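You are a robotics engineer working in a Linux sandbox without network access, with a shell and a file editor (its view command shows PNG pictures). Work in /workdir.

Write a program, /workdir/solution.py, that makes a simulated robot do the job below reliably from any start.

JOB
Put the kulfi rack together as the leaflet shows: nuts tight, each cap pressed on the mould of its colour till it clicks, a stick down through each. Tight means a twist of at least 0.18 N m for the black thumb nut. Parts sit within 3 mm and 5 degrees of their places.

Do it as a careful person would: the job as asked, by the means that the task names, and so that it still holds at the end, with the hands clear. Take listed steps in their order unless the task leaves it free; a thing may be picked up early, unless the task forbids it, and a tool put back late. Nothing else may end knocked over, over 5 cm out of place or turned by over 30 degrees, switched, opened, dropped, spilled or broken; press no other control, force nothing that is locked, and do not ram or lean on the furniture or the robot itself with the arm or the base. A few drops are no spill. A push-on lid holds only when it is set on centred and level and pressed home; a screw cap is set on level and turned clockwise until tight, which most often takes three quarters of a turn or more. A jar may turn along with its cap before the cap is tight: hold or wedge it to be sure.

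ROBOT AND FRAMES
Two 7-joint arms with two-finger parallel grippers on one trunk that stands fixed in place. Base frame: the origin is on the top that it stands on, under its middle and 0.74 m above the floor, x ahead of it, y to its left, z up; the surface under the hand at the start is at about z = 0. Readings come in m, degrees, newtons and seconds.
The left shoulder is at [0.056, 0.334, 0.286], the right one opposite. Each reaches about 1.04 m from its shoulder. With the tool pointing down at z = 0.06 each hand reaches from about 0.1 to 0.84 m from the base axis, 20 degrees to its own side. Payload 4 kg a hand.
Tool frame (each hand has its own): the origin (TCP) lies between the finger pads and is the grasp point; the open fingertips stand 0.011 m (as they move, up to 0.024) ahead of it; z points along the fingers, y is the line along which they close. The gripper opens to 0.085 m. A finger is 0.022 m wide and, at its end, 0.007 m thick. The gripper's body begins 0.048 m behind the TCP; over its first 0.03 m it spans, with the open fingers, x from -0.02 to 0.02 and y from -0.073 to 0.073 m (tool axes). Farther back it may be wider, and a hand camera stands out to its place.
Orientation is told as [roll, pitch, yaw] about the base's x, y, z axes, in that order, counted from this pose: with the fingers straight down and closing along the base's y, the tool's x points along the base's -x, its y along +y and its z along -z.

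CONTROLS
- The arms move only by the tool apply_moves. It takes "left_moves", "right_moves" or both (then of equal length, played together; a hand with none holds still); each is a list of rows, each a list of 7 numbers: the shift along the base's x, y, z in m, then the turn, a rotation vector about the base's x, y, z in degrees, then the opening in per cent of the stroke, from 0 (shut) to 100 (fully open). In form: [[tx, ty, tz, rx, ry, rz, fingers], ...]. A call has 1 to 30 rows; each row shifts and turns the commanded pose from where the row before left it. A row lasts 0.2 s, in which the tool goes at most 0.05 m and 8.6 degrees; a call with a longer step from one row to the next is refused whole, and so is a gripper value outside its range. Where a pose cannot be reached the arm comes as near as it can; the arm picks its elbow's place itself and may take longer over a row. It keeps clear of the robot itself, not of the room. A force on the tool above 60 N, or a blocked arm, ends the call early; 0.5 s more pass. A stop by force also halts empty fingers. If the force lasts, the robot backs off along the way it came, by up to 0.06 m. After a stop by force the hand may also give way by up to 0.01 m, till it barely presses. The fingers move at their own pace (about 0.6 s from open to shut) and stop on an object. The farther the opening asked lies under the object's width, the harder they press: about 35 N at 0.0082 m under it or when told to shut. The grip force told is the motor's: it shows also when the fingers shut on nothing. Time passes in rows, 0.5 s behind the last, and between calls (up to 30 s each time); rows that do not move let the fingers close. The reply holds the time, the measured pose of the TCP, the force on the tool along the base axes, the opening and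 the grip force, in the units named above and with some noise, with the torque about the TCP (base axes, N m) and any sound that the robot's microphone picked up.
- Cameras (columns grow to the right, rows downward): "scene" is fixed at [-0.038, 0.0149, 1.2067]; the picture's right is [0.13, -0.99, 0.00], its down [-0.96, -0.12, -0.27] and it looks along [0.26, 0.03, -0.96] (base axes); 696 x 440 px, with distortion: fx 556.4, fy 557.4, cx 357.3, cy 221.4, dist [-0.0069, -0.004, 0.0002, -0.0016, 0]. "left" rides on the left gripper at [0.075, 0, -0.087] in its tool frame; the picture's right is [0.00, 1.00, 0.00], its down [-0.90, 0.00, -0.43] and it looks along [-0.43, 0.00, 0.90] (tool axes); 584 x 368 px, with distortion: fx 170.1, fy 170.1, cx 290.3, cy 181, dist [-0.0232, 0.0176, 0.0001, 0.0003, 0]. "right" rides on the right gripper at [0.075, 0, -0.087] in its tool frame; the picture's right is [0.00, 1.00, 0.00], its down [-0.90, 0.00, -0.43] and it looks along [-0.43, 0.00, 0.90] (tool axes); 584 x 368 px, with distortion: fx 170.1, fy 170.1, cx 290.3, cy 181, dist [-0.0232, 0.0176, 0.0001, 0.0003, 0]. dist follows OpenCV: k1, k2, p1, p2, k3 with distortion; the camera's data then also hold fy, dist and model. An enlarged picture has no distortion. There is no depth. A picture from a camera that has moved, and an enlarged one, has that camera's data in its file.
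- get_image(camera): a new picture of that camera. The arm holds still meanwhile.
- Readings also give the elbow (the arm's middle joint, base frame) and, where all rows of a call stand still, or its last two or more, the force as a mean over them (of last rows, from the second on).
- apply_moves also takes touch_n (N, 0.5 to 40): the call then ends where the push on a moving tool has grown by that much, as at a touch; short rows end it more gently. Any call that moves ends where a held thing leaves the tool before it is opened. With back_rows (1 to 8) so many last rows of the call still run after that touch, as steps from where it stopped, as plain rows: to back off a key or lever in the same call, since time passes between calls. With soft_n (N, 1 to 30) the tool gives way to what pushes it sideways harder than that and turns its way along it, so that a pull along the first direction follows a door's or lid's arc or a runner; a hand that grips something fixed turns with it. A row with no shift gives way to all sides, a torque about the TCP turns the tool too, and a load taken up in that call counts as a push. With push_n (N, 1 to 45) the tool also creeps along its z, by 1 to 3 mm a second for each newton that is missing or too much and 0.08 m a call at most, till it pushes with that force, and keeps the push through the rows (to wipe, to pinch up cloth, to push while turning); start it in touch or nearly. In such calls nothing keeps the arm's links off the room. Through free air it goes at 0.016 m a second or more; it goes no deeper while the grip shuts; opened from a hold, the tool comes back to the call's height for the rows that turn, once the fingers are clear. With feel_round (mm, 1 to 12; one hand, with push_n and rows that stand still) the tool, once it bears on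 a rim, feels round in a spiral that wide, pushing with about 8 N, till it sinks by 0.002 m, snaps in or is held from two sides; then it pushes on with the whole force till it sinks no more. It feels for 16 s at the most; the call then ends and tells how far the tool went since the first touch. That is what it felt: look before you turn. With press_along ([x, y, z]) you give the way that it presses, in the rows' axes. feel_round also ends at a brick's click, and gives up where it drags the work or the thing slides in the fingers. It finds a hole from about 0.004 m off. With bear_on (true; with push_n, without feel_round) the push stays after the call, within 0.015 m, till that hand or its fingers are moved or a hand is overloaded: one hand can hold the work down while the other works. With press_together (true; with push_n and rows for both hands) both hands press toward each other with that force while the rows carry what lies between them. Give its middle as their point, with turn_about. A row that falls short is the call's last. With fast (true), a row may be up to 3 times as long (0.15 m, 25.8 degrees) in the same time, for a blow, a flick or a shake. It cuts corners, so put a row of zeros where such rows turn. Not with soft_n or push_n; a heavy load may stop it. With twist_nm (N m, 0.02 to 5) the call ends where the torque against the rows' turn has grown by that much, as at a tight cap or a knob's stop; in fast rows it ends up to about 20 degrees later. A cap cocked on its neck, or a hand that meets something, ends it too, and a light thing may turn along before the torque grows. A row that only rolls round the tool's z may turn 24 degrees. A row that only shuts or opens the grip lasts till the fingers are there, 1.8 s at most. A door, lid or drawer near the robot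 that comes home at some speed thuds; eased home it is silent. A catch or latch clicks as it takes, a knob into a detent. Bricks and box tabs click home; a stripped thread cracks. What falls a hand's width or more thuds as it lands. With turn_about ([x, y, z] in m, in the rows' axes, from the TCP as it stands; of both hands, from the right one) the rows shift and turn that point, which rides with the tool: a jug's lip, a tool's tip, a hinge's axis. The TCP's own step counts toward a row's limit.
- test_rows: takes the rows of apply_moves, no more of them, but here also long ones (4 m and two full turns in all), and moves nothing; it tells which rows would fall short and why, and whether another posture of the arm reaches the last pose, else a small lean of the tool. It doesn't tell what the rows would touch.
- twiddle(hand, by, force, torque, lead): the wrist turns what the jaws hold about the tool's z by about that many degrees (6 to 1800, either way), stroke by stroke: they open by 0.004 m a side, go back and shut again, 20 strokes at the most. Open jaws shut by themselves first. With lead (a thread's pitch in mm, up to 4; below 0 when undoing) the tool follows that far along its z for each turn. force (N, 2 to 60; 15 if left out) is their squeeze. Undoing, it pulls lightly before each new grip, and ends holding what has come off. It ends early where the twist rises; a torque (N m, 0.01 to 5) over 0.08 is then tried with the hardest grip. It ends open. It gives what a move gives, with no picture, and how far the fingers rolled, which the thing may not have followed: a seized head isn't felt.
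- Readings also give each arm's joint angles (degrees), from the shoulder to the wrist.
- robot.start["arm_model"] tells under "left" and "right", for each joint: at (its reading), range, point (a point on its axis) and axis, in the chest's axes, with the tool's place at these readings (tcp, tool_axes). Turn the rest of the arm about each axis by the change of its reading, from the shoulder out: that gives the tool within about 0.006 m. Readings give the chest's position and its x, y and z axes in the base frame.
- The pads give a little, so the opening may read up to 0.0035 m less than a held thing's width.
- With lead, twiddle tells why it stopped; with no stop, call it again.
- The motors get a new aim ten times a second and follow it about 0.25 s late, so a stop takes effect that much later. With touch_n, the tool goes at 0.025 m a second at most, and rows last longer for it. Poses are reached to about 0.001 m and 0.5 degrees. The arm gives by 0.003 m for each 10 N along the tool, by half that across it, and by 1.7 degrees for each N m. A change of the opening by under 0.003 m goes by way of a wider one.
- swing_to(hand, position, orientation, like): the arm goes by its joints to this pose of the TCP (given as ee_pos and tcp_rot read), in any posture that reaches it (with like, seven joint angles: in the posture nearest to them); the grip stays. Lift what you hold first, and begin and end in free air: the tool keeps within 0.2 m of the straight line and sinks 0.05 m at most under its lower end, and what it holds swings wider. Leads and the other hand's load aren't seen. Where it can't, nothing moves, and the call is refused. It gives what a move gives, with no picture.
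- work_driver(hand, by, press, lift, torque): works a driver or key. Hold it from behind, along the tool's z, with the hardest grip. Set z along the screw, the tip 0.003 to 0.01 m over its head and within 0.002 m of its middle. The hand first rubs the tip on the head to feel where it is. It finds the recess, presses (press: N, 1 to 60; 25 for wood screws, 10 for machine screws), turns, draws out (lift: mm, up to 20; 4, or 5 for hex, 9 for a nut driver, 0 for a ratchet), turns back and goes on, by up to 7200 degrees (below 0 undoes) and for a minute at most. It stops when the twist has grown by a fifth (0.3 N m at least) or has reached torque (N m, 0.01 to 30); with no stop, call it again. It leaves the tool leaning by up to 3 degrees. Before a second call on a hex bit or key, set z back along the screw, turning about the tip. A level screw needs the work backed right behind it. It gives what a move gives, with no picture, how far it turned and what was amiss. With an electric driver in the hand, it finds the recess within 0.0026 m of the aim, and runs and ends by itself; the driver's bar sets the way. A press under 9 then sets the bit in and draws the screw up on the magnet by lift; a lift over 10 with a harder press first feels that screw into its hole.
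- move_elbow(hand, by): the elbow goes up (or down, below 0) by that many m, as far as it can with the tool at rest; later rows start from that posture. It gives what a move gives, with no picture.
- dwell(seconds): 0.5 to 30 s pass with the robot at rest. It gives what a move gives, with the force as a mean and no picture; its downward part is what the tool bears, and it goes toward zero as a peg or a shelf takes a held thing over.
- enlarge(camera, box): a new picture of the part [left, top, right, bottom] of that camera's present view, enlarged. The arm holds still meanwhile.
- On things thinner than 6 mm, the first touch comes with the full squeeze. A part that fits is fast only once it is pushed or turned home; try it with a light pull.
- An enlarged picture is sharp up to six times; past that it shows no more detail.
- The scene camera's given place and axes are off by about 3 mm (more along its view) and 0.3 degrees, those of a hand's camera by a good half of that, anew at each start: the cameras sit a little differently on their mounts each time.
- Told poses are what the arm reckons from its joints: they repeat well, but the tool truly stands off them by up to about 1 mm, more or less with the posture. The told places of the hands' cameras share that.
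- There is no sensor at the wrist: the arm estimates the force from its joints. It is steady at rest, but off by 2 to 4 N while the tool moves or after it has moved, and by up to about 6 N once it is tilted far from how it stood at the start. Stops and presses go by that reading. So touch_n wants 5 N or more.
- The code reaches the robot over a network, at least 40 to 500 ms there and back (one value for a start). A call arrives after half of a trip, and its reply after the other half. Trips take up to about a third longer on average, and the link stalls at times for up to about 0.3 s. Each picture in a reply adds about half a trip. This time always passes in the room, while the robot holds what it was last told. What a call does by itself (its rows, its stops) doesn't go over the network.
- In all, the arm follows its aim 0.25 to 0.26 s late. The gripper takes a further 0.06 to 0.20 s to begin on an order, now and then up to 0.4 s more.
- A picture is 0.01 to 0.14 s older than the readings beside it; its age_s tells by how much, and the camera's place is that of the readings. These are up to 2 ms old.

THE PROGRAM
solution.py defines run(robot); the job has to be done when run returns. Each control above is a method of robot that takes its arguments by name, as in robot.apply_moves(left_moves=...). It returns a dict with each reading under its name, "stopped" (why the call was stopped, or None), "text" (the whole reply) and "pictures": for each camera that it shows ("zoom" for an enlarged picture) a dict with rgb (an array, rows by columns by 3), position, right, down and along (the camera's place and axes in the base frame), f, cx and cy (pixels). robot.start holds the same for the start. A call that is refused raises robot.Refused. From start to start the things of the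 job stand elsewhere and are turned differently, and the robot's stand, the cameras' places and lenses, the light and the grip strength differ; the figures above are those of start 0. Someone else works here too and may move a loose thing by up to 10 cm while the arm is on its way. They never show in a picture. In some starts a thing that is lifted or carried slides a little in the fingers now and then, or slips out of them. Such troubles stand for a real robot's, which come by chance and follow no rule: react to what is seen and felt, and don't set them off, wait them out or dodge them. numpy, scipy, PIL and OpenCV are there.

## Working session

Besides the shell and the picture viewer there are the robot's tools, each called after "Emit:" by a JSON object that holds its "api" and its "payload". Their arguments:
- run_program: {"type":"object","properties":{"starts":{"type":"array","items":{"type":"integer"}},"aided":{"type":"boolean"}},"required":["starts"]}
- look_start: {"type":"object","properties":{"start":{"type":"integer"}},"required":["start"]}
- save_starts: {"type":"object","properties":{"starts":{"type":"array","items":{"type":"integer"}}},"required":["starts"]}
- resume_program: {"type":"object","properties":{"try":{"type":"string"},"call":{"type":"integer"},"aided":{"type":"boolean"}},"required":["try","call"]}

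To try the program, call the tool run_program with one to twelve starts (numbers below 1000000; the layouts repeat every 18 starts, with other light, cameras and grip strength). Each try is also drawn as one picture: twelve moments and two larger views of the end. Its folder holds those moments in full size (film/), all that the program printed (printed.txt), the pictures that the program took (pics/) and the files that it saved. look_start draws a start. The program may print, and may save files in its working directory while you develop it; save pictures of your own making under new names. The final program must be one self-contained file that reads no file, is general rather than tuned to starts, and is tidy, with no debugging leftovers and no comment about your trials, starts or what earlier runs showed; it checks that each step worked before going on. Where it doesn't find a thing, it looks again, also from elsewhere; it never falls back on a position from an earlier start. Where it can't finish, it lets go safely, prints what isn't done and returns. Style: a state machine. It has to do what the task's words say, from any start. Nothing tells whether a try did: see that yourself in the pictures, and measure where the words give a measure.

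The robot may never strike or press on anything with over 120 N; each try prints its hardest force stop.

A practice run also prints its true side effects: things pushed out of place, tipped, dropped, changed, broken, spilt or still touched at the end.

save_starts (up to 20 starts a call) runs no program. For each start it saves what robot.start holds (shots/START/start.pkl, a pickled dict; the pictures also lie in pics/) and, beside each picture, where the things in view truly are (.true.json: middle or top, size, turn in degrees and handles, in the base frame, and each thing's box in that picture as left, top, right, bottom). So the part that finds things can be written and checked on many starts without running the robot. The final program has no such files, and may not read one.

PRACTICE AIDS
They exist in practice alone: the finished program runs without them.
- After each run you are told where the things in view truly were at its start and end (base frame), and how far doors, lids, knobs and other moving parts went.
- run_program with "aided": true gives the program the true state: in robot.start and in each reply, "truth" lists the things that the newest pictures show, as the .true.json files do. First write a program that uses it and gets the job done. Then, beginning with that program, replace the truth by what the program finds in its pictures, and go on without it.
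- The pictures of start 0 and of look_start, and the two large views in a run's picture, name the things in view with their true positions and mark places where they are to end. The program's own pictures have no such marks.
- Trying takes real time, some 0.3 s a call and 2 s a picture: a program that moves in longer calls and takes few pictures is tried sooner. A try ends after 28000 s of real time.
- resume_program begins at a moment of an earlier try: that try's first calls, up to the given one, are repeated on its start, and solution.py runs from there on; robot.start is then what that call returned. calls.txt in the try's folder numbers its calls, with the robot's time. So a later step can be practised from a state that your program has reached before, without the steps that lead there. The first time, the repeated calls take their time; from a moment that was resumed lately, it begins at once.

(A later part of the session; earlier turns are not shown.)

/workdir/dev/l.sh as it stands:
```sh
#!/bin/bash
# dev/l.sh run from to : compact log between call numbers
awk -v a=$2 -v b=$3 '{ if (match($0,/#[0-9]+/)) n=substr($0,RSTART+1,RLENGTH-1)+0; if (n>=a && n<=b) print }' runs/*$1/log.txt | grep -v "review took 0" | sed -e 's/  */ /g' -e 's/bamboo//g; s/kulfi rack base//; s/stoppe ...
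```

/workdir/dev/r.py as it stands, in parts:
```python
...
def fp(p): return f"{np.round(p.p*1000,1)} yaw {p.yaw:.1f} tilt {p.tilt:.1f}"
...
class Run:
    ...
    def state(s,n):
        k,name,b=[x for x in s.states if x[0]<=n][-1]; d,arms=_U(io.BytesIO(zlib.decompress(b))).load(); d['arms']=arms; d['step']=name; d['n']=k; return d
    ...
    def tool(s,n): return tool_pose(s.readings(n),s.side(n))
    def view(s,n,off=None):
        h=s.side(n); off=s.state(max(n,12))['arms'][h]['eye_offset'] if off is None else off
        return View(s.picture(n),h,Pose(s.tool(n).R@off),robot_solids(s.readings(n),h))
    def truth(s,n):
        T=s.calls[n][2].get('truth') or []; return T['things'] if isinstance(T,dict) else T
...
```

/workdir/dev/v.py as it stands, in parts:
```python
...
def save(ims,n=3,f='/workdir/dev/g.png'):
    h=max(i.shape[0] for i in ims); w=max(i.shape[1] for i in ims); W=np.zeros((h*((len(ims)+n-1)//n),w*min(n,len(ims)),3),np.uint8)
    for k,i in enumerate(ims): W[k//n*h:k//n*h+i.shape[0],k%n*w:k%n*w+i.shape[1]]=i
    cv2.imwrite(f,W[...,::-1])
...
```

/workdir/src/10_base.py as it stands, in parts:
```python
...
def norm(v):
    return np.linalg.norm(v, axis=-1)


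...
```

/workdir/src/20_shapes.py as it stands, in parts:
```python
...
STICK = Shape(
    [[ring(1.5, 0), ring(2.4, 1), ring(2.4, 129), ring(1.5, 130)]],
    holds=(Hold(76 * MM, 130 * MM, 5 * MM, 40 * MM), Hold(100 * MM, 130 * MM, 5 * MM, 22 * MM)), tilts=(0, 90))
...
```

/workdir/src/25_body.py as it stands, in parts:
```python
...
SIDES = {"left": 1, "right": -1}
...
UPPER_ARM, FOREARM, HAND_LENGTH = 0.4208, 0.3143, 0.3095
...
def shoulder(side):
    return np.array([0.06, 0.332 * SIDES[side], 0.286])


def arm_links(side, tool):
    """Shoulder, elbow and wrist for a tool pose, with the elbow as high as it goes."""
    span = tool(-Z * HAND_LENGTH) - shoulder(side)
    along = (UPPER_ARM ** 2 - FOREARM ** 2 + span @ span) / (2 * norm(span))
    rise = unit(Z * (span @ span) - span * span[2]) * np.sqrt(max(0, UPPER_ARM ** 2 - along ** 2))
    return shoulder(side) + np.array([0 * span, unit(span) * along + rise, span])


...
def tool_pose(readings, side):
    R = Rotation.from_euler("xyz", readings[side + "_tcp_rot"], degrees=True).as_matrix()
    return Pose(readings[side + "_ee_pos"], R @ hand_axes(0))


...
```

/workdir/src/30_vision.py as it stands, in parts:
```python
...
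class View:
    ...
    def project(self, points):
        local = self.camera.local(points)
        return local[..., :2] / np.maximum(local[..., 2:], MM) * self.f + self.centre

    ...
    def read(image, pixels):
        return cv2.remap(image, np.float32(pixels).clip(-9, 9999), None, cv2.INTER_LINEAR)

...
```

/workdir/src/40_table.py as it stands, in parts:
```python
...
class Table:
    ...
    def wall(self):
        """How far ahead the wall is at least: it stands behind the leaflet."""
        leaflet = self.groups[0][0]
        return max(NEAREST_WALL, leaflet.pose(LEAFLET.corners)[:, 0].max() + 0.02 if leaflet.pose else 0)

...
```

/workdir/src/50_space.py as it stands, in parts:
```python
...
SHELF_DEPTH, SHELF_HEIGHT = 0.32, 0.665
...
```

Emit:
{"api": "run_program", "payload": {"starts": [4,6,11,12,17,1], "aided": true}}

```text
start 4: the program ran to its end; ended at 1158 s after 620 calls; force stops 0; side effects: none; picture: runs/029_start4/film.png
truly, at the start (base frame, m): kulfi rack base middle [0.149, -0.125, 0.031], turned -91.0 degrees; holed guide middle [0.231, -0.441, 0.022], turned -92.0 degrees; pink kulfi mould middle [0.172, 0.168, 0.035], turned 34.0 degrees; bamboo stick middle [0.31, -0.334, 0.069], turned -92.0 degrees; green kulfi mould middle [0.252, 0.166, 0.039], turned 105.0 degrees; bamboo stick middle [0.308, -0.374, 0.069], turned -92.0 degrees; orange kulfi mould middle [0.444, 0.18, 0.035], turned -33.0 degrees; bamboo stick middle [0.31, -0.415, 0.069], turned -92.0 degrees; blue kulfi mould middle [0.239, 0.245, 0.039], turned -17.0 degrees; bamboo stick middle [0.305, -0.454, 0.069], turned -92.0 degrees; black thumb nut middle [0.326, -0.555, 0.013], turned -58.0 degrees; black thumb nut middle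 [0.304, -0.643, 0.009], turned -140.0 degrees; pink mould cap middle [0.417, 0.321, 0.012], turned 77.0 degrees; green mould cap middle [0.321, -0.144, 0.012], turned 155.0 degrees; orange mould cap middle [0.233, 0.402, 0.012], turned 37.0 degrees; blue mould cap middle [0.248, 0.005, 0.012], turned -7.0 degrees
truly, at the end (base frame, m): kulfi rack base middle [0.15, -0.127, 0.031], turned -93.0 degrees; holed guide middle [0.149, -0.127, 0.051], turned 87.0 degrees; bamboo stick middle [0.15, -0.099, 0.077], turned -82.0 degrees; orange kulfi mould middle [0.148, -0.157, 0.043], turned -75.0 degrees; bamboo stick middle [0.148, -0.157, 0.077], turned -57.0 degrees; blue kulfi mould middle [0.145, -0.214, 0.043], turned 55.0 degrees; bamboo stick middle [0.145, -0.215, 0.077], turned -52.0 degrees; black thumb nut middle [0.156, -0.002, 0.062], turned 127.0 degrees; black thumb nut middle [0.143, -0.252, 0.062], turned -39.0 degrees; pink mould cap middle [0.154, -0.04, 0.082], turned 8.0 degrees; green mould cap middle [0.15, -0.099, 0.082], turned 149.0 degrees; orange mould cap middle [0.148, -0.157, 0.082], turned 39.0 degrees; blue mould cap middle [0.145, -0.214, 0.082], turned -39.0 degrees; folded yellow t-shirt middle [0.134, -0.859, 0.03], turned -89.0 degrees; folded yellow t-shirt middle [0.137, -0.855, 0.01], turned -91.0 degrees; blue basket middle [0.364, -0.888, 0.018], turned 0.0 degrees
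The kulfi rack is put together.
t 1158.2 calls 620 cpu 124

start 6: the program ran to its end; ended at 1000 s after 613 calls; force stops 0; side effects: none; picture: runs/029_start6/film.png
truly, at the start (base frame, m): kulfi rack base middle [0.276, -0.076, 0.031], turned -87.0 degrees; holed guide middle [0.173, -0.391, 0.022], turned -93.0 degrees; pink kulfi mould middle [-0.002, 0.185, 0.035], turned -106.0 degrees; bamboo stick middle [0.252, -0.284, 0.069], turned -93.0 degrees; green kulfi mould middle [0.218, 0.113, 0.039], turned 86.0 degrees; bamboo stick middle [0.25, -0.324, 0.069], turned -93.0 degrees; orange kulfi mould middle [0.216, 0.293, 0.039], turned 155.0 degrees; bamboo stick middle [0.252, -0.365, 0.069], turned -93.0 degrees; blue kulfi mould middle [0.178, -0.136, 0.035], turned -99.0 degrees; bamboo stick middle [0.247, -0.404, 0.069], turned -93.0 degrees; black thumb nut middle [0.314, -0.387, 0.013], turned -62.0 degrees; black thumb nut middle [0.299, -0.323, 0.013], turned -80.0 degrees; pink mould cap middle [0.292, 0.453, 0.012], turned 61.0 degrees; green mould cap middle [0.368, 0.238, 0.012], turned -88.0 degrees; orange mould cap middle [0.092, 0.075, 0.012], turned -13.0 degrees; blue mould cap middle [0.185, 0.209, 0.016], turned 37.0 degrees
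truly, at the end (base frame, m): kulfi rack base middle [0.275, -0.075, 0.031], turned -87.0 degrees; holed guide middle [0.274, -0.074, 0.051], turned 93.0 degrees; pink kulfi mould middle [0.27, 0.013, 0.043], turned -22.0 degrees; bamboo stick middle [0.27, 0.012, 0.077], turned -97.0 degrees; green kulfi mould middle [0.273, -0.046, 0.043], turned 85.0 degrees; bamboo stick middle [0.273, -0.046, 0.077], turned -77.0 degrees; orange kulfi mould middle [0.276, -0.104, 0.043], turned 137.0 degrees; bamboo stick middle [0.276, -0.104, 0.077], turned -70.0 degrees; bamboo stick middle [0.28, -0.161, 0.077], turned -54.0 degrees; black thumb nut middle [0.281, -0.2, 0.062], turned 72.0 degrees; black thumb nut middle [0.269, 0.05, 0.062], turned -141.0 degrees; pink mould cap middle [0.27, 0.013, 0.082], turned -14.0 degrees; green mould cap middle [0.273, -0.046, 0.082], turned -130.0 degrees; orange mould cap middle [0.276, -0.104, 0.082], turned -34.0 degrees; blue mould cap middle [0.279, -0.161, 0.082], turned 8.0 degrees; folded yellow t-shirt middle [0.084, -0.809, 0.03], turned -89.0 degrees
[334s #164] reach: the second nut is not where it was expected
The kulfi rack is put together.
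t 1000.4 calls 613 cpu 95

start 11: the program ran to its end; ended at 2092 s after 936 calls; force stops 0; side effects: pressed on wall rack with the arm or base; picture: runs/029_start11/film.png
truly, at the start (base frame, m): kulfi rack base middle [0.284, -0.136, 0.031], turned -93.0 degrees; holed guide middle [0.182, -0.453, 0.022], turned -89.0 degrees; pink kulfi mould middle [0.104, -0.114, 0.035], turned -114.0 degrees; bamboo stick middle [0.255, -0.342, 0.069], turned -89.0 degrees; green kulfi mould middle [0.358, 0.167, 0.035], turned -5.0 degrees; bamboo stick middle [0.255, -0.381, 0.069], turned -89.0 degrees; orange kulfi mould middle [0.04, 0.143, 0.035], turned -122.0 degrees; bamboo stick middle [0.259, -0.423, 0.069], turned -89.0 degrees; blue kulfi mould middle [0.382, 0.311, 0.035], turned -135.0 degrees; bamboo stick middle [0.256, -0.462, 0.069], turned -89.0 degrees; black thumb nut middle [0.304, -0.368, 0.013], turned 112.0 degrees; black thumb nut middle [0.032, -0.402, 0.009], turned -169.0 degrees; pink mould cap middle [0.183, 0.182, 0.016], turned 92.0 degrees; green mould cap middle [0.164, 0.401, 0.012], turned -92.0 degrees; orange mould cap middle [0.192, 0.29, 0.016], turned -90.0 degrees; blue mould cap middle [0.216, 0.103, 0.016], turned 31.0 degrees
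truly, at the end (base frame, m): kulfi rack base middle [0.283, -0.137, 0.031], turned -93.0 degrees; holed guide middle [0.282, -0.137, 0.051], turned 87.0 degrees; pink kulfi mould middle [0.287, -0.05, 0.043], turned -108.0 degrees; bamboo stick middle [0.287, -0.05, 0.077], turned -60.0 degrees; green kulfi mould middle [0.285, -0.108, 0.043], turned -22.0 degrees; bamboo stick middle [0.285, -0.108, 0.077], turned -143.0 degrees; orange kulfi mould middle [0.28, -0.165, 0.043], turned -102.0 degrees; bamboo stick middle [0.447, 0.211, 0.002], turned -29.0 degrees; blue kulfi mould middle [0.277, -0.224, 0.043], turned 171.0 degrees; bamboo stick middle [0.281, -0.165, 0.077], turned -43.0 degrees; black thumb nut middle [0.29, -0.012, 0.062], turned -148.0 degrees; black thumb nut middle [0.275, -0.262, 0.062], turned 25.0 degrees; pink mould cap middle [0.287, -0.05, 0.082], turned 76.0 degrees; green mould cap middle [0.285, -0.108, 0.082], turned -79.0 degrees; orange mould cap middle [0.28, -0.165, 0.082], turned -119.0 degrees; blue mould cap middle [0.277, -0.224, 0.082], turned 11.0 degrees
ow the measured one
[2040s #873] carry: the left arm was stopped: stopped in row 2 (left hand): the arm was blocked (upper arm on something outside); the commanded pose is now the measured one
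[2043s #877] carry: the left arm was stopped: stopped in row 2 (left hand): the arm was blocked (upper arm on something outside); the commanded pose is now the measured one
[2045s #881] carry: the left arm was stopped: stopped in row 1 (left hand): the arm was blocked (upper arm on something outside); the commanded pose is now the measured one
[2048s #885] carry: the left arm was stopped: stopped in row 2 (left hand): the arm was blocked (upper arm on something outside); the commanded pose is now the measured one
[2051s #889] carry: the left arm was stopped: stopped in row 1 (left hand): the arm was blocked (upper arm on something outside); the commanded pose is now the measured one
[2054s #893] carry: the left arm was stopped: stopped in row 2 (left hand): the arm was blocked (upper arm on something outside); the commanded pose is now the measured one
[2056s #897] carry: the left arm was stopped: stopped in row 1 (left hand): the arm was blocked (upper arm on something outside); the commanded pose is now the measured one
[2059s #901] carry: the left arm was stopped: stopped in row 2 (left hand): the arm was blocked (upper arm on something outside); the commanded pose is now the measured one
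[2061s #905] carry: the left arm was stopped: stopped in row 2 (left hand): the arm was blocked (upper arm on something outside); the commanded pose is now the measured one
[2064s #909] carry: the left arm was stopped: stopped in row 1 (left hand): the arm was blocked (upper arm on something outside); the commanded pose is now the measured one
[2066s #913] carry: the left arm was stopped: stopped in row 1 (left hand): the arm was blocked (upper arm on something outside); the commanded pose is now the measured one
[2069s #917] carry: the left arm was stopped: stopped in row 2 (left hand): the arm was blocked (forearm on something outside); the commanded pose is now the measured one
[2072s #921] carry: the left arm was stopped: stopped in row 1 (left hand): the arm was blocked (upper arm on something outside); the commanded pose is now the measured one
[2074s #925] carry: the left arm was stopped: stopped in row 1 (left hand): the arm was blocked (upper arm on something outside); the commanded pose is now the measured one
Not done: stick for the blue cap
t 2091.8 calls 936 cpu 171

start 12: the program ran to its end; ended at 981 s after 561 calls; force stops 0; side effects: none; picture: runs/029_start12/film.png
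truly, at the start (base frame, m): kulfi rack base middle [0.354, -0.027, 0.031], turned -91.0 degrees; holed guide middle [0.284, -0.347, 0.022], turned -92.0 degrees; pink kulfi mould middle [0.103, 0.219, 0.035], turned 70.0 degrees; bamboo stick middle [0.363, -0.24, 0.069], turned -92.0 degrees; green kulfi mould middle [0.365, 0.514, 0.035], turned 15.0 degrees; bamboo stick middle [0.361, -0.28, 0.069], turned -92.0 degrees; orange kulfi mould middle [0.278, 0.32, 0.039], turned 176.0 degrees; bamboo stick middle [0.36, -0.32, 0.069], turned -92.0 degrees; blue kulfi mould middle [0.266, 0.102, 0.035], turned -6.0 degrees; bamboo stick middle [0.358, -0.36, 0.069], turned -92.0 degrees; black thumb nut middle [0.272, -0.148, 0.009], turned -59.0 degrees; black thumb nut middle [0.2, -0.393, 0.009], turned -13.0 degrees; pink mould cap middle [0.304, 0.245, 0.016], turned -8.0 degrees; green mould cap middle [0.508, 0.238, 0.012], turned -62.0 degrees; orange mould cap middle [0.592, 0.387, 0.012], turned -23.0 degrees; blue mould cap middle [0.186, 0.266, 0.012], turned 166.0 degrees
truly, at the end (base frame, m): kulfi rack base middle [0.354, -0.028, 0.031], turned -91.0 degrees; holed guide middle [0.354, -0.028, 0.051], turned -91.0 degrees; pink kulfi mould middle [0.356, 0.059, 0.043], turned 69.0 degrees; bamboo stick middle [0.356, 0.059, 0.077], turned -96.0 degrees; green kulfi mould middle [0.355, 0.001, 0.043], turned -68.0 degrees; bamboo stick middle [0.355, 0.002, 0.077], turned -90.0 degrees; orange kulfi mould middle [0.354, -0.057, 0.043], turned 174.0 degrees; bamboo stick middle [0.354, -0.057, 0.077], turned -93.0 degrees; blue kulfi mould middle [0.353, -0.115, 0.043], turned -14.0 degrees; bamboo stick middle [0.353, -0.115, 0.077], turned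 -75.0 degrees; black thumb nut middle [0.356, 0.097, 0.062], turned -31.0 degrees; black thumb nut middle [0.352, -0.153, 0.062], turned 11.0 degrees; pink mould cap middle [0.356, 0.059, 0.082], turned -10.0 degrees; green mould cap middle [0.355, 0.001, 0.082], turned -113.0 degrees; orange mould cap middle [0.354, -0.057, 0.082], turned -47.0 degrees; blue mould cap middle [0.353, -0.115, 0.082], turned 137.0 degrees
The kulfi rack is put together.
t 980.6 calls 561 cpu 72

start 17: the program ran to its end; ended at 860 s after 552 calls; force stops 0; side effects: none; picture: runs/029_start17/film.png
truly, at the start (base frame, m): kulfi rack base middle [0.265, -0.175, 0.031], turned 121.0 degrees; holed guide middle [0.225, -0.5, 0.022], turned -90.0 degrees; pink kulfi mould middle [0.456, 0.094, 0.035], turned 5.0 degrees; bamboo stick middle [0.299, -0.389, 0.069], turned -90.0 degrees; green kulfi mould middle [0.231, 0.246, 0.039], turned -89.0 degrees; bamboo stick middle [0.299, -0.43, 0.069], turned -90.0 degrees; orange kulfi mould middle [0.132, 0.136, 0.035], turned -88.0 degrees; bamboo stick middle [0.302, -0.47, 0.069], turned -90.0 degrees; blue kulfi mould middle [0.324, 0.229, 0.039], turned 71.0 degrees; bamboo stick middle [0.299, -0.51, 0.069], turned -90.0 degrees; black thumb nut middle [0.439, -0.52, 0.009], turned -8.0 degrees; black thumb nut middle [0.357, -0.462, 0.013], turned 72.0 degrees; pink mould cap middle [0.043, 0.214, 0.012], turned 12.0 degrees; green mould cap middle [0.266, 0.02, 0.016], turned 18.0 degrees; orange mould cap middle [0.448, 0.174, 0.012], turned -114.0 degrees; blue mould cap middle [0.294, 0.145, 0.016], turned -117.0 degrees
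truly, at the end (base frame, m): kulfi rack base middle [0.262, -0.171, 0.031], turned 121.0 degrees; holed guide middle [0.262, -0.172, 0.051], turned -59.0 degrees; pink kulfi mould middle [0.218, -0.097, 0.043], turned -7.0 degrees; bamboo stick middle [0.218, -0.096, 0.077], turned -90.0 degrees; green kulfi mould middle [0.247, -0.147, 0.043], turned -78.0 degrees; bamboo stick middle [0.247, -0.147, 0.077], turned -91.0 degrees; orange kulfi mould middle [0.276, -0.196, 0.043], turned -79.0 degrees; bamboo stick middle [0.277, -0.197, 0.077], turned -26.0 degrees; blue kulfi mould middle [0.306, -0.246, 0.043], turned 29.0 degrees; bamboo stick middle [0.306, -0.246, 0.077], turned -51.0 degrees; black thumb nut middle [0.326, -0.279, 0.062], turned 35.0 degrees; black thumb nut middle [0.197, -0.064, 0.062], turned -139.0 degrees; pink mould cap middle [0.218, -0.097, 0.082], turned 93.0 degrees; green mould cap middle [0.247, -0.147, 0.082], turned 21.0 degrees; orange mould cap middle [0.277, -0.197, 0.082], turned -159.0 degrees; blue mould cap middle [0.306, -0.246, 0.082], turned -153.0 degrees
[785s #490] carry: the stick for the orange cap is not in the fingers
The kulfi rack is put together.
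t 860.0 calls 552 cpu 68

start 1: the program ran to its end; ended at 835 s after 552 calls; force stops 0; side effects: none; picture: runs/029_start1/film.png
truly, at the start (base frame, m): kulfi rack base middle [0.387, 0.063, 0.031], turned 92.0 degrees; holed guide middle [0.267, -0.255, 0.022], turned -90.0 degrees; pink kulfi mould middle [0.317, 0.47, 0.039], turned -119.0 degrees; bamboo stick middle [0.342, -0.145, 0.069], turned -90.0 degrees; green kulfi mould middle [0.143, 0.389, 0.035], turned 10.0 degrees; bamboo stick middle [0.342, -0.185, 0.069], turned -90.0 degrees; orange kulfi mould middle [0.282, 0.199, 0.035], turned -111.0 degrees; bamboo stick middle [0.345, -0.226, 0.069], turned -90.0 degrees; blue kulfi mould middle [0.171, 0.304, 0.035], turned 13.0 degrees; bamboo stick middle [0.341, -0.265, 0.069], turned -90.0 degrees; black thumb nut middle [0.393, -0.258, 0.013], turned 92.0 degrees; black thumb nut middle [0.501, -0.286, 0.009], turned 9.0 degrees; pink mould cap middle [0.186, 0.211, 0.012], turned 94.0 degrees; green mould cap middle [0.178, 0.532, 0.012], turned -45.0 degrees; orange mould cap middle [0.558, 0.509, 0.012], turned 19.0 degrees; blue mould cap middle [0.236, 0.084, 0.012], turned 125.0 degrees
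truly, at the end (base frame, m): kulfi rack base middle [0.387, 0.064, 0.031], turned 91.0 degrees; holed guide middle [0.387, 0.063, 0.051], turned -89.0 degrees; pink kulfi mould middle [0.386, 0.149, 0.043], turned 161.0 degrees; bamboo stick middle [0.386, 0.15, 0.077], turned -65.0 degrees; bamboo stick middle [0.387, 0.092, 0.077], turned -104.0 degrees; orange kulfi mould middle [0.387, 0.034, 0.043], turned -125.0 degrees; bamboo stick middle [0.387, 0.034, 0.077], turned -91.0 degrees; bamboo stick middle [0.388, -0.023, 0.077], turned -69.0 degrees; black thumb nut middle [0.386, 0.189, 0.062], turned -145.0 degrees; black thumb nut middle [0.388, -0.061, 0.062], turned 78.0 degrees; pink mould cap middle [0.386, 0.149, 0.082], turned 78.0 degrees; green mould cap middle [0.387, 0.092, 0.082], turned -131.0 degrees; orange mould cap middle [0.387, 0.034, 0.082], turned -25.0 degrees; blue mould cap middle [0.388, -0.024, 0.082], turned 132.0 degrees; folded yellow t-shirt middle [0.184, -0.659, 0.03], turned -89.0 degrees; folded yellow t-shirt middle [0.187, -0.655, 0.01], turned -91.0 degrees
The kulfi rack is put together.
t 834.6 calls 552 cpu 75
```

```bash
cd /workdir; grep -n "SETBACK\|plan \|SURVEY\|CHOOSE stick\|review STICK" runs/029_start11/log.txt | sed -n '/CHOOSE stick/,$p' | sed -e 's/  */ /g; s/stopped in row [0-9]* (left hand)//; s/; the commanded pose is now the measured one//' | cut -c1-215 | awk 'NR<=44'; grep -c SETBACK runs/029_start11/log.txt
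```

```text
384:[896s #509] CHOOSE stick for the pink cap
385: plan 2.7s right cost 3.2 w 0.005 pick [ 254.8 -340.3 119.4] yaw -158.8 tilt 165.9 place [287.7 -46.9 128. ] yaw -130.7 tilt 165.2 spot None
411:[932s #538] CHOOSE stick for the green cap
412: plan 1.4s right cost 3.2 w 0.005 pick [ 254.6 -379.8 119.4] yaw -154.8 tilt 166.3 place [ 284. -104.6 127.3] yaw -131.6 tilt 165.2 spot None
424: !! SETBACK the stick for the green cap is not in the fingers {'left': [-49.4, 14.1, 20.4, 102.2, -5.3, 64.7, 5.9], 'right': [31.0, 12.4, -31.7, 109.6, 3.4, 74.2, -15.9]}
427: review STICK bamboo [ 96.2 -235.9 2.4] yaw 58.9 tilt 90.0 s 0.72
429:[954s #557] CHOOSE stick for the green cap
430: plan 1.6s left cost 19.6 w 0.005 pick [ 162.8 -125.4 25.4] yaw -121.1 tilt 145.0 place [ 293.3 -103.6 141.1] yaw 18.4 tilt 125.3 spot None
443: !! SETBACK the rack is not where it was expected {'left': [38.9, 38.8, -3.7, 86.2, -43.4, 88.9, 133.7], 'right': [-37.3, 15.2, 36.0, 102.4, -9.8, 65.6, 11.1]}
454:[1012s #587] CHOOSE stick for the green cap
455:[1012s #587] SURVEY stick for the green cap
466: review STICK bamboo [286.9 -51. 12. ] yaw -93.7 tilt 0.0 s 0.48
470:[1054s #610] CHOOSE stick for the green cap
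471: plan 2.4s right cost 3.8 w 0.005 pick [ 257.7 -423.8 118.5] yaw -126.2 tilt 178.4 place [ 283.2 -108.6 126.4] yaw -160.2 tilt 180.0 spot None
504: !! SETBACK the stick for the green cap is not where it was expected {'left': [-63.4, 13.8, 2.5, 101.6, -0.4, 64.7, 0.7], 'right': [15.9, 15.3, -34.3, 117.4, 8.8, 53.8, -35.2]}
506: review STICK bamboo [ 213.5 -608.4 6.5] yaw 74.0 tilt 90.1 s 0.68
508:[1120s #662] CHOOSE stick for the green cap
509: plan 5.3s right cost 15.1 w 0.005 pick [359.4 141.4 25.4] yaw -162.2 tilt 145.0 place [281.1 -94.9 141.6] yaw -83.4 tilt 125.0 spot None
534:[1164s #690] CHOOSE stick for the orange cap
535: plan 1.2s right cost 1.2 w 0.005 pick [ 253.2 -463. 118.9] yaw 151.4 tilt 176.5 place [ 279.2 -165.3 127.4] yaw -148.2 tilt 175.0 spot None
537: review STICK bamboo [ 266.3 -464.4 4. ] yaw -0.0 tilt 0.1 s 0.44
539:[1173s #693] CHOOSE stick for the orange cap
540: plan 1.1s right cost 2.7 w 0.005 pick [ 253.3 -462.7 118.9] yaw 166.4 tilt 176.6 place [ 279.2 -165.3 127.4] yaw -148.2 tilt 175.0 spot None
566:[1208s #722] CHOOSE stick for the blue cap
567: plan 0.4s right cost 1.0 w 0.005 pick [ 266.2 -464.5 118.5] yaw 158.6 tilt 179.9 place [ 275.6 -223.5 127.2] yaw -161.5 tilt 179.9 spot None
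569: review STICK bamboo MISSING
571:[1211s #724] CHOOSE stick for the blue cap
572:[1211s #724] SURVEY stick for the blue cap
573: review STICK bamboo [233.3 -57.5 2.7] yaw -117.8 tilt 90.3 s 0.64
575:[1253s #745] CHOOSE stick for the blue cap
576: plan 5.6s None
577:[1253s #745] SURVEY stick for the blue cap
579:[1304s #769] CHOOSE stick for the blue cap
580: plan 4.0s left cost 15.3 w 0.005 pick [ 179.6 -159.3 25.5] yaw -117.8 tilt 179.7 place [420. 175.5 115. ] yaw -90.0 tilt 90.0 spot [420. 160. 0.] yaw -117.8 tilt 0.0
590: !! SETBACK the left arm was stopped: : the arm was blocked (forearm on something outside) {'left': [-29.1, 36.7, -6.3, 115.5, -66.6, 97.7, -26.5], 'right': [-39.9, 14.7, 32.5, 102.6, -8.6, 65.2, 10.1]}
597: !! SETBACK the left arm was stopped: : the arm was blocked (forearm on something outside) {'left': [-29.0, 36.7, -6.2, 115.8, -66.8, 97.5, -26.5], 'right': [-39.9, 14.7, 32.5, 102.6, -8.6, 65.2, 10.1]}
604: !! SETBACK the left arm was stopped: : the arm was blocked (forearm on something outside) {'left': [-28.9, 36.5, -6.3, 115.6, -66.8, 97.6, -26.5], 'right': [-39.9, 14.7, 32.5, 102.6, -8.6, 65.2, 10.1]}
611: !! SETBACK the left arm was stopped: : the arm was blocked {'left': [-28.5, 39.4, -8.6, 113.1, -64.3, 97.1, -26.3], 'right': [-39.9, 14.7, 32.5, 102.6, -8.6, 65.2, 10.1]}
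618: !! SETBACK the left arm was stopped: : the arm was blocked (forearm on something outside) {'left': [-27.9, 39.8, -8.7, 112.4, -63.7, 97.0, -26.7], 'right': [-39.9, 14.7, 32.5, 102.6, -8.6, 65.2, 10.1]}
625: !! SETBACK the left arm was stopped: : the arm was blocked (forearm on something outside) {'left': [-27.9, 39.7, -8.7, 113.8, -63.6, 94.6, -21.8], 'right': [-39.9, 14.7, 32.5, 102.6, -8.6, 65.2, 10.1]}
632: !! SETBACK the left arm was stopped: : the arm was blocked (upper arm on something outside) {'left': [-27.5, 40.4, -9.1, 110.4, -61.4, 95.4, -22.6], 'right': [-39.9, 14.7, 32.5, 102.6, -8.7, 65.2, 10.1]}
640: !! SETBACK the left arm was stopped: : the arm was blocked (upper arm on something outside) {'left': [-27.6, 40.4, -8.3, 109.8, -61.5, 94.9, -22.4], 'right': [-39.9, 14.7, 32.5, 102.6, -8.7, 65.2, 10.1]}
648: !! SETBACK the left arm was stopped: : the arm was blocked (upper arm on something outside) {'left': [-27.6, 40.4, -8.3, 109.6, -61.5, 94.9, -22.4], 'right': [-39.9, 14.7, 32.5, 102.6, -8.7, 65.2, 10.1]}
656: !! SETBACK the left arm was stopped: : the arm was blocked (upper arm on something outside) {'left': [-27.6, 40.4, -8.3, 109.5, -61.5, 94.9, -22.4], 'right': [-39.9, 14.7, 32.5, 102.6, -8.7, 65.2, 10.1]}
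39
```

```bash
cd /workdir && dev/l.sh 029_start11 546 587 135 | grep -v "BROWN\|plan\|SETBACK"; dev/l.sh 029_start11 618 662 135 | grep -v "BROWN\|plan\|SETBACK";  dev/l.sh 029_start17 480 505 135 | grep -v "BROWN\|plan"
```

```text
 #547  {'touch_n': 7} -> [ 257.3 -377. 119. ] yaw -155.0 tilt 165.0 F [-1.2, 0.5, 1.5] w 0.0209 g 0.0 q3 -6.1  stop 
[946s #550] GRASP stick for the green cap
[949s #552] CARRY stick for the green cap
[951s #553] AIM stick for the green cap
 #554  {} -> [193. -99.3 241.5] yaw -131.6 tilt 165.3 F [-2.2, -0.7, 1.7] w 0.0 g 27.1 q3 -31.7 heard thud stop 
[953s #554] RECOVER stick for the green cap
 #555  {} -> [193.4 -99.3 241.4] yaw -131.6 tilt 165.3 F [-1.5, -0.6, 1.6] w 0.0209 g 0.0 q3 -31.7 heard thud stop 
 review STICK  [ 96.2 -235.9 2.4] yaw 58.9 tilt 90.0 s 0.72
 review took 4.3
[954s #557] CHOOSE stick for the green cap
[954s #557] REACH stick for the green cap
 #563 fit STICK  (8, 8, 1) s 0.69 n 272 d [ 3.2 -1.8 -0. ] [ 99.4 -237.7 1. ] yaw 58.9 tilt 88.8 |  stick err [ 0.9 -0. 0.4] tilt 90
 #565 fit STICK  (8, 8, 1) s 0.76 n 271 d [-0.3 -0.6 0. ] [ 99.1 -238.3 0.8] yaw 58.9 tilt 88.6 |  stick err [ 0.6 -0.7 0.4] tilt 90
 #567  {'touch_n': 7} -> [ 165.1 -128.3 26.2] yaw -120.9 tilt 146.4 F [-1.0, 0.8, -2.1] w 0.0204 g 0.0 q3 -41.1  stop 
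 #570  {'touch_n': 7} -> [ 165.3 -128.1 26.2] yaw -121.1 tilt 146.3 F [-1.4, 1.0, -1.6] w 0.0204 g 0.1 q3 -41.0  stop STOP
[982s #570] GRASP stick for the green cap
[985s #572] CARRY stick for the green cap
 #575 move_elbow -> [ 302.1 -101. 257.1] yaw 18.6 tilt 125.4 F [-1.0, -1.2, -2.0] w 0.0048 g 30.8 q3 -2.2  stop 
[996s #575] AIM stick for the green cap
 #577 fit STICK  (0.5, 2.5, 0.5) s 0.00 n 0 d [0. 0. 0.] [ 192. -102.4 126.9] yaw 18.7 tilt 0.4 |  stick err [ 0.6 -0.3 -1.1] tilt 179
 #578 fit RACK bright (8, 8, 3) s 0.00 n 0 d [0. 0. 0.] [ 280.3 -136.5 -0.1] yaw -93.3 tilt 0.3 |  err [-2.8 0.5 0.2] tilt 0
[998s #578] RECOVER stick for the green cap
 #580 fit STICK  (0.5, 2.5, 0.5) s 0.31 n 32 d [-0.2 0.8 -0. ] [ 192.2 -102.3 180. ] yaw 18.7 tilt 0.4 |  stick err [ 0.8 0.8 -1. ] til
 review RACK bright MISSING
 review took 1.5
[1000s #581] REDIRECT stick for the green cap
[1000s #581] CARRY stick for the green cap
[1005s #582] SET_DOWN stick for the green cap
 #583 fit STICK  (0.5, 2.5, 0.5) s 0.36 n 133 d [-0.2 0.7 0. ] [481.3 180.2 117.7] yaw 17.8 tilt 90.0 |  stick err [ 3.4 3.4 12.7] tilt
 #585  {'touch_n': 7} -> [363.8 141. 26.9] yaw 17.9 tilt 158.4 F [-1.9, -0.9, 1.7] w 0.0048 g 30.7 q3 30.9  stop STOP
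[1010s #585] RELEASE stick for the green cap
[1012s #587] CHOOSE stick for the green cap
[1012s #587] SURVEY stick for the green cap
 #620  {'touch_n': 7} -> [ 253.3 -419.3 118.6] yaw -126.1 tilt 179.6 F [-0.6, 0.7, 1.4] w 0.0209 g 0.1 q3 -2.2  stop 
[1074s #621] GRASP stick for the green cap
[1077s #623] CARRY stick for the green cap
[1080s #624] AIM stick for the green cap
 #626 fit STICK  (0.5, 2.5, 0.5) s 0.63 n 147 d [-0.4 1.2 -0. ] [ 192.6 -101.8 126.1] yaw -160.4 tilt 0.2 |  stick err [-2.5 -0. 12.1] 
 #627 fit RACK bright (8, 8, 3) s 0.61 n 706 d [-0.3 1.4 0. ] [ 281. -136.1 -0.1] yaw -93.1 tilt 0.0 |  err [-2. 0.9 0.2] tilt 0
 #627 fit CAP green (8, 8, 1) s 0.79 n 186 d [-0.3 0. 0.1] [ 282.3 -107.1 70. ] yaw -93.1 tilt 0.0 | green mould cap err [-1.7 0.9 -0. 
 #627 fit CAP green (10, 10, 10) s 0.80 n 186 d [-0.4 0.1 0.8] [ 282.1 -107.1 70.7] yaw -93.1 tilt 0.6 | green mould cap err [-1.8 0.9 
 #630 fit STICK  (0.5, 2.5, 0.5) s 0.65 n 153 d [-0. 0. 0.] [ 283.5 -106.8 120. ] yaw -160.3 tilt 0.3 |  stick err [ 0.3 1. 12. ] tilt 
 #631 fit RACK bright (8, 8, 3) s 0.69 n 441 d [-0.4 -0. 0.5] [ 280.6 -136.1 0.4] yaw -93.2 tilt 0.0 |  err [-2.4 0.9 0.7] tilt 0
 #631 fit CAP green (8, 8, 1) s 0.76 n 180 d [-0. 0. 0.1] [ 282.2 -107.2 70.5] yaw -93.2 tilt 0.0 | green mould cap err [-1.8 0.8 0.5] 
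 #631 fit CAP green (10, 10, 10) s 0.77 n 180 d [-0.1 -0.1 1. ] [ 282.2 -107.1 71.4] yaw -93.2 tilt 0.8 | green mould cap err [-1.8 0.7
[1085s #631] INSERT stick for the green cap
 #636  {'touch_n': 7} -> [ 283.8 -107.2 220.2] yaw -160.3 tilt 176.1 F [-0.7, 0.4, 2.6] w 0.0048 g 31.2 q3 -36.4  stop STOP
 #637  {'touch_n': 7} -> [ 283.1 -107.5 219.7] yaw -160.3 tilt 176.1 F [0.0, 0.2, 2.1] w 0.0048 g 31.1 q3 -36.3  stop STOP
 #640  {'touch_n': 7} -> [ 280.2 -108.4 207.3] yaw -160.3 tilt 176.1 F [-1.3, 0.5, 2.1] w 0.0048 g 31.2 q3 -36.0  stop STOP
 #641  {'touch_n': 7} -> [ 280.5 -108.2 206.8] yaw -160.3 tilt 176.1 F [-0.9, 1.6, 1.7] w 0.0048 g 31.1 q3 -36.0  stop STOP
 #649  {'touch_n': 7} -> [ 287.4 -106.4 205.6] yaw -160.2 tilt 175.9 F [0.3, 1.0, 2.1] w 0.0048 g 31.3 q3 -35.4  stop STOP
 #650  {'touch_n': 7} -> [ 288.3 -106.3 204.1] yaw -160.2 tilt 175.9 F [-2.5, 0.5, 0.7] w 0.0048 g 31.2 q3 -35.3  stop STOP
 #654  {'touch_n': 7} -> [ 274.9 -109.5 132.9] yaw -160.2 tilt 175.7 F [-3.3, -0.5, 5.3] w 0.0048 g 30.9 q3 -32.0  stop 
 #655  {'touch_n': 7} -> [ 275.2 -109.2 125. ] yaw -160.2 tilt 175.7 F [-3.9, -0.3, 4.9] w 0.0048 g 31.1 q3 -31.3  stop 
[1115s #655] RELEASE stick for the green cap
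[1118s #657] VERIFY stick for the green cap
 #659 fit RACK bright (8, 8, 3) s 0.68 n 306 d [ 0.4 -0.3 -0.1] [ 281. -136.4 0.4] yaw -93.2 tilt 0.0 |  err [-2. 0.6 0.6] tilt 0
 #659 fit STICK  (8, 8, 1) s 0.04 n 102 d [ 2.2 -2.2 -0. ] [ 283.8 -108.8 12.5] yaw -93.2 tilt 1.1 | green mould cap err [-0.2 -1.6 -4.
 #659 fit STICK  (10, 10, 10) s 0.07 n 106 d [ 4.1 -3.5 -0.9] [ 281.7 -107.4 11.8] yaw -93.1 tilt 5.4 | green mould cap err [ 1.7 -3. -
[1118s #659] RECOVER stick for the green cap
 review STICK  [ 213.5 -608.4 6.5] yaw 74.0 tilt 90.1 s 0.68
 review took 4.1
[1120s #662] CHOOSE stick for the green cap
[1120s #662] REACH stick for the green cap
 #480 fit STICK  (8, 8, 1) s 0.75 n 209 d [ 1. -1.3 0.1] [ 302.9 -465.2 5. ] yaw -89.6 tilt 1.3 |  stick err [2. 3.6 1. ] tilt 0
 #483 fit STICK  (8, 8, 1) s 0.74 n 206 d [ 1.8 -0.6 0.1] [ 302.8 -465.4 3.8] yaw -89.4 tilt 1.6 |  stick err [ 1.6 3.1 -0.2] tilt 0
 #486  {'touch_n': 7} -> [ 299.4 -466.9 119.3] yaw -136.7 tilt 179.9 F [-1.2, 1.2, 0.7] w 0.0209 g 0.1 q3 -9.4  stop 
[782s #488] GRASP stick for the orange cap
[785s #490] CARRY stick for the orange cap
 !! SETBACK the stick for the orange cap is not in the fingers {'left': [-41.0, 14.8, 31.1, 102.2, -8.2, 65.4, 9.2], 'right': [-39.8, 2
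[785s #490] RECOVER stick for the orange cap
 review STICK  [ 297.9 -469.5 4.1] yaw -0.0 tilt 3.5 s 0.78
 review took 3.9
[787s #493] CHOOSE stick for the orange cap
[787s #493] REACH stick for the orange cap
 #496 fit STICK  (8, 8, 1) s 0.73 n 207 d [ 0.9 -2.5 0. ] [ 300.3 -472.2 4.1] yaw 0.0 tilt 2.2 |  stick err [ 0.3 -1.8 0. ] tilt 4
 #499 fit STICK  (8, 8, 1) s 0.58 n 206 d [ 1.4 0.8 -0. ] [ 299.2 -469.5 3.6] yaw -89.3 tilt 1.5 |  stick err [-1.6 3.6 -0.4] tilt 4
 #502  {'touch_n': 7} -> [ 299.3 -469.2 118.3] yaw 108.6 tilt 179.8 F [-0.8, 0.9, 0.4] w 0.0209 g 0.1 q3 -2.1  stop 
[804s #504] GRASP stick for the orange cap
```

```bash
cd /workdir && cat > /tmp/q.py <<'E'
exec(open('/workdir/dev/r.py').read())
ims=[]
def add(r,n):
    st=r.state(n-1); m=st['move']; v=r.view(n); P=r.tool(n)@m.grip
    t=min([t for t in r.truth(n) if 'stick' in t['name']],key=lambda t:norm(P(STICK.middle)-t['centre']))
    print(r.d[-8:],n,getattr(m,'lean',None),t['tilt'],((t['centre']-P(STICK.middle))@r.tool(n).R*1e3).round(1),v.rgb.shape)
    im=np.uint8(v.rgb*255).copy()
    for u in v.project(P([(0,0,0),(0,0,.13)])): cv2.drawMarker(im,(int(u[0])+30,int(u[1])),(255,0,0),cv2.MARKER_CROSS,12)
    ims.append(im)
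r=Run('029_start11')
for n in (626,630,577): add(r,n)
for d,ks in(('029_start11',(-2,)),('029_start1',(-1,)),('029_start4',(-1,)),('029_start6',(-1,)),('029_start12',(-1,))):
    r=Run(d); aims=[n for n,s,_ in r.states if s=='aim']
    for k in ks: add(r,next(m for m in r.pic if m>aims[k]))
ims=[cv2.resize(i,None,fx=min(480/i.shape[0],300/i.shape[1]),fy=min(480/i.shape[0],300/i.shape[1])) for i in ims]
save(ims,4)
E
OMP_NUM_THREADS=1 python /tmp/q.py
```

```text
_start11 626 0 0 [ 2.3 -0.5 12.1] (372, 584, 3)
_start11 630 0 4 [ 2.2 -0.6 11.9] (372, 584, 3)
_start11 577 55 179 [ 1.2  0.5 -0.2] (372, 584, 3)
_start11 677 -55 180 [-2.4  0.4 -1.9] (372, 584, 3)
9_start1 537 0 1 [ 1.4 -0.3 -1.8] (372, 584, 3)
9_start4 606 -15 1 [ 1.4  0.4 -2.9] (372, 584, 3)
9_start6 600 -10 2 [-3.4  0.9  0.1] (372, 584, 3)
_start12 547 0 0 [0.6 0.8 0.6] (372, 584, 3)
```

View /workdir/dev/g.png

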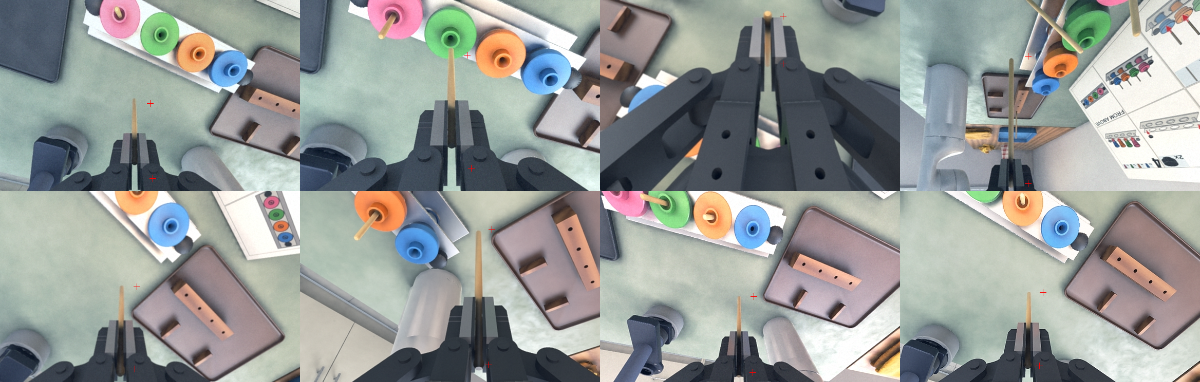

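```bash
cd /workdir && cat > /tmp/q.py <<'E'
exec(open('/workdir/dev/r.py').read())
r=Run('029_start11'); print(r.state(780)['table'].wall()); k=0
for n in sorted(r.calls):
    name,kw,a=r.calls[n]
    if 'blocked' in (a.get('stopped') or ''):
        k+=1
        if k in(1,4,5,7,12,20,26,30,34): t=tool_pose(a,'left'); print(n,a['left_elbow'],arm_links('left',t)[1].round(3),t(-Z*HAND_LENGTH).round(3),fp(t),a['stopped'][52:70])
# closest approach of elbows to the shelf corner in all other runs
for d in sorted(glob.glob('runs/02[389]_*')):
    r=Run(d[5:]); w=r.state(100)['table'].wall(); best=(9,)
    for n,(name,kw,a) in r.calls.items():
        for s in SIDES:
            if s+'_elbow' in a and n>8:
                e=np.array(a[s+'_elbow']); L=np.vstack([np.linspace(shoulder(s),e,20),np.linspace(e,tool_pose(a,s)(-Z*HAND_LENGTH),20)])
                dd=norm(((w-SHELF_DEPTH,SHELF_HEIGHT)-L[:,::2]).clip(0)); best=min(best,(round(dd.min(),3),L[dd.argmin()].round(2).tolist()))
    print(d[5:],round(w,3),*best,end='; ')
E
OMP_NUM_THREADS=1 python /tmp/q.py; ls runs/029_start11/film | head -20; cat dev/room.py | head -30
```

```text
0.65
785 [0.2769, 0.4569, 0.624] [0.288 0.434 0.625] [0.422 0.494 0.347] [420.5 184.4 345.2] yaw -90.2 tilt 90.3 forearm on somethi
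797 [0.292, 0.4619, 0.6109] [0.305 0.431 0.614] [0.44  0.486 0.335] [417.3 177.1 333.8] yaw -94.2 tilt 90.3 he commanded pose 
801 [0.2951, 0.461, 0.6099] [0.307 0.43  0.612] [0.445 0.484 0.335] [416.6 175.4 330.6] yaw -95.2 tilt 90.7 orearm on somethin
809 [0.2991, 0.4601, 0.6069] [0.312 0.428 0.609] [0.456 0.483 0.336] [418.5 176.3 316.4] yaw -97.4 tilt 93.5 pper arm on someth
818 [0.2991, 0.4609, 0.607] [0.311 0.431 0.609] [0.458 0.489 0.337] [427.  182.2 311.3] yaw -96.4 tilt 94.8 pper arm on someth
834 [0.2991, 0.4609, 0.607] [0.311 0.431 0.609] [0.459 0.489 0.338] [428.2 182.3 311.4] yaw -96.4 tilt 94.9 pper arm on someth
846 [0.2991, 0.4609, 0.607] [0.311 0.431 0.609] [0.46  0.49  0.339] [429.4 182.8 311.7] yaw -96.4 tilt 95.0 pper arm on someth
857 [0.2991, 0.4609, 0.607] [0.311 0.431 0.609] [0.461 0.49  0.339] [430.4 183.  311.7] yaw -96.4 tilt 95.0 pper arm on someth
873 [0.2991, 0.4609, 0.607] [0.311 0.431 0.609] [0.461 0.49  0.339] [430.5 183.1 311.7] yaw -96.4 tilt 95.1 pper arm on someth
023_start1 0.726 0.092 [0.36, -0.03, 0.58]; 023_start10 0.719 0.084 [0.37, 0.01, 0.59]; 023_start13 0.753 0.099 [0.38, 0.27, 0.58]; 023_start2 0.672 0.059 [0.31, 0.3, 0.62]; 023_start3 0.66 0.061 [0.29, -0.24, 0.62]; 023_start7 0.714 0.08 [0.35, -0.33, 0.6]; 028_start0 0.727 0.094 [0.34, -0.37, 0.6]; 028_start11 0.65 0.017 [0.33, 0.39, 0.65]; 028_start15 0.702 0.079 [0.33, -0.37, 0.61]; 028_start16 0.722 0.09 [0.34, 0.32, 0.6]; 028_start4 0.667 0.073 [0.32, -0.22, 0.6]; 028_start5 0.742 0.094 [0.37, 0.31, 0.58]; 028_start6 0.65 0.078 [0.26, 0.19, 0.63]; 028_start9 0.725 0.094 [0.33, -0.31, 0.61]; 029_start1 0.726 0.093 [0.34, 0.35, 0.6]; 029_start11 0.65 0.057 [0.29, -0.23, 0.63]; 029_start12 0.718 0.088 [0.33, 0.32, 0.61]; 029_start17 0.656 0.049 [0.31, -0.31, 0.62]; 029_start4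 0.667 0.055 [0.31, 0.34, 0.62]; 029_start6 0.65 0.046 [0.3, 0.35, 0.63]; 00_0s.png
01_56s.png
02_116s.png
03_196s.png
04_310s.png
05_490s.png
06_678s.png
07_936s.png
08_1155s.png
09_1426s.png
10_1691s.png
11_2092s.png
def run(robot):
    b=B(robot)
    for h,s in(('left',1),('right',-1)):
        p=b.pos(h); b.go(h,[.3,p[1],p[2]])
    b.go('left',[.3,.3,.14]); b.go('left',[.25,.55,.14],down(60))
    b.go('right',[.3,-.15,.26])
    h='right'
    # fingers along +y, camera underneath
    def ax(d):
        z=np.array(d,float); z/=np.linalg.norm(z); x=np.array([0,0,-1.]); x-=z*(x@z); x/=np.linalg.norm(x); return np.c_[x,np.cross(z,x),z]
    for k,(p,d) in enumerate((([.25,-.4,.35],[.3,1,0]),([.3,-.25,.4],[0,1,-.3]),([.35,-.6,.35],[1,.2,0]),([.35,-.75,.35],[1,-.4,0]))):
        try: swing(b,h,np.array(p),ax(d))
        except Exception as e: print('refused',e); continue
        b.pic(h,f'r{k}',[0,0,584,368])
```

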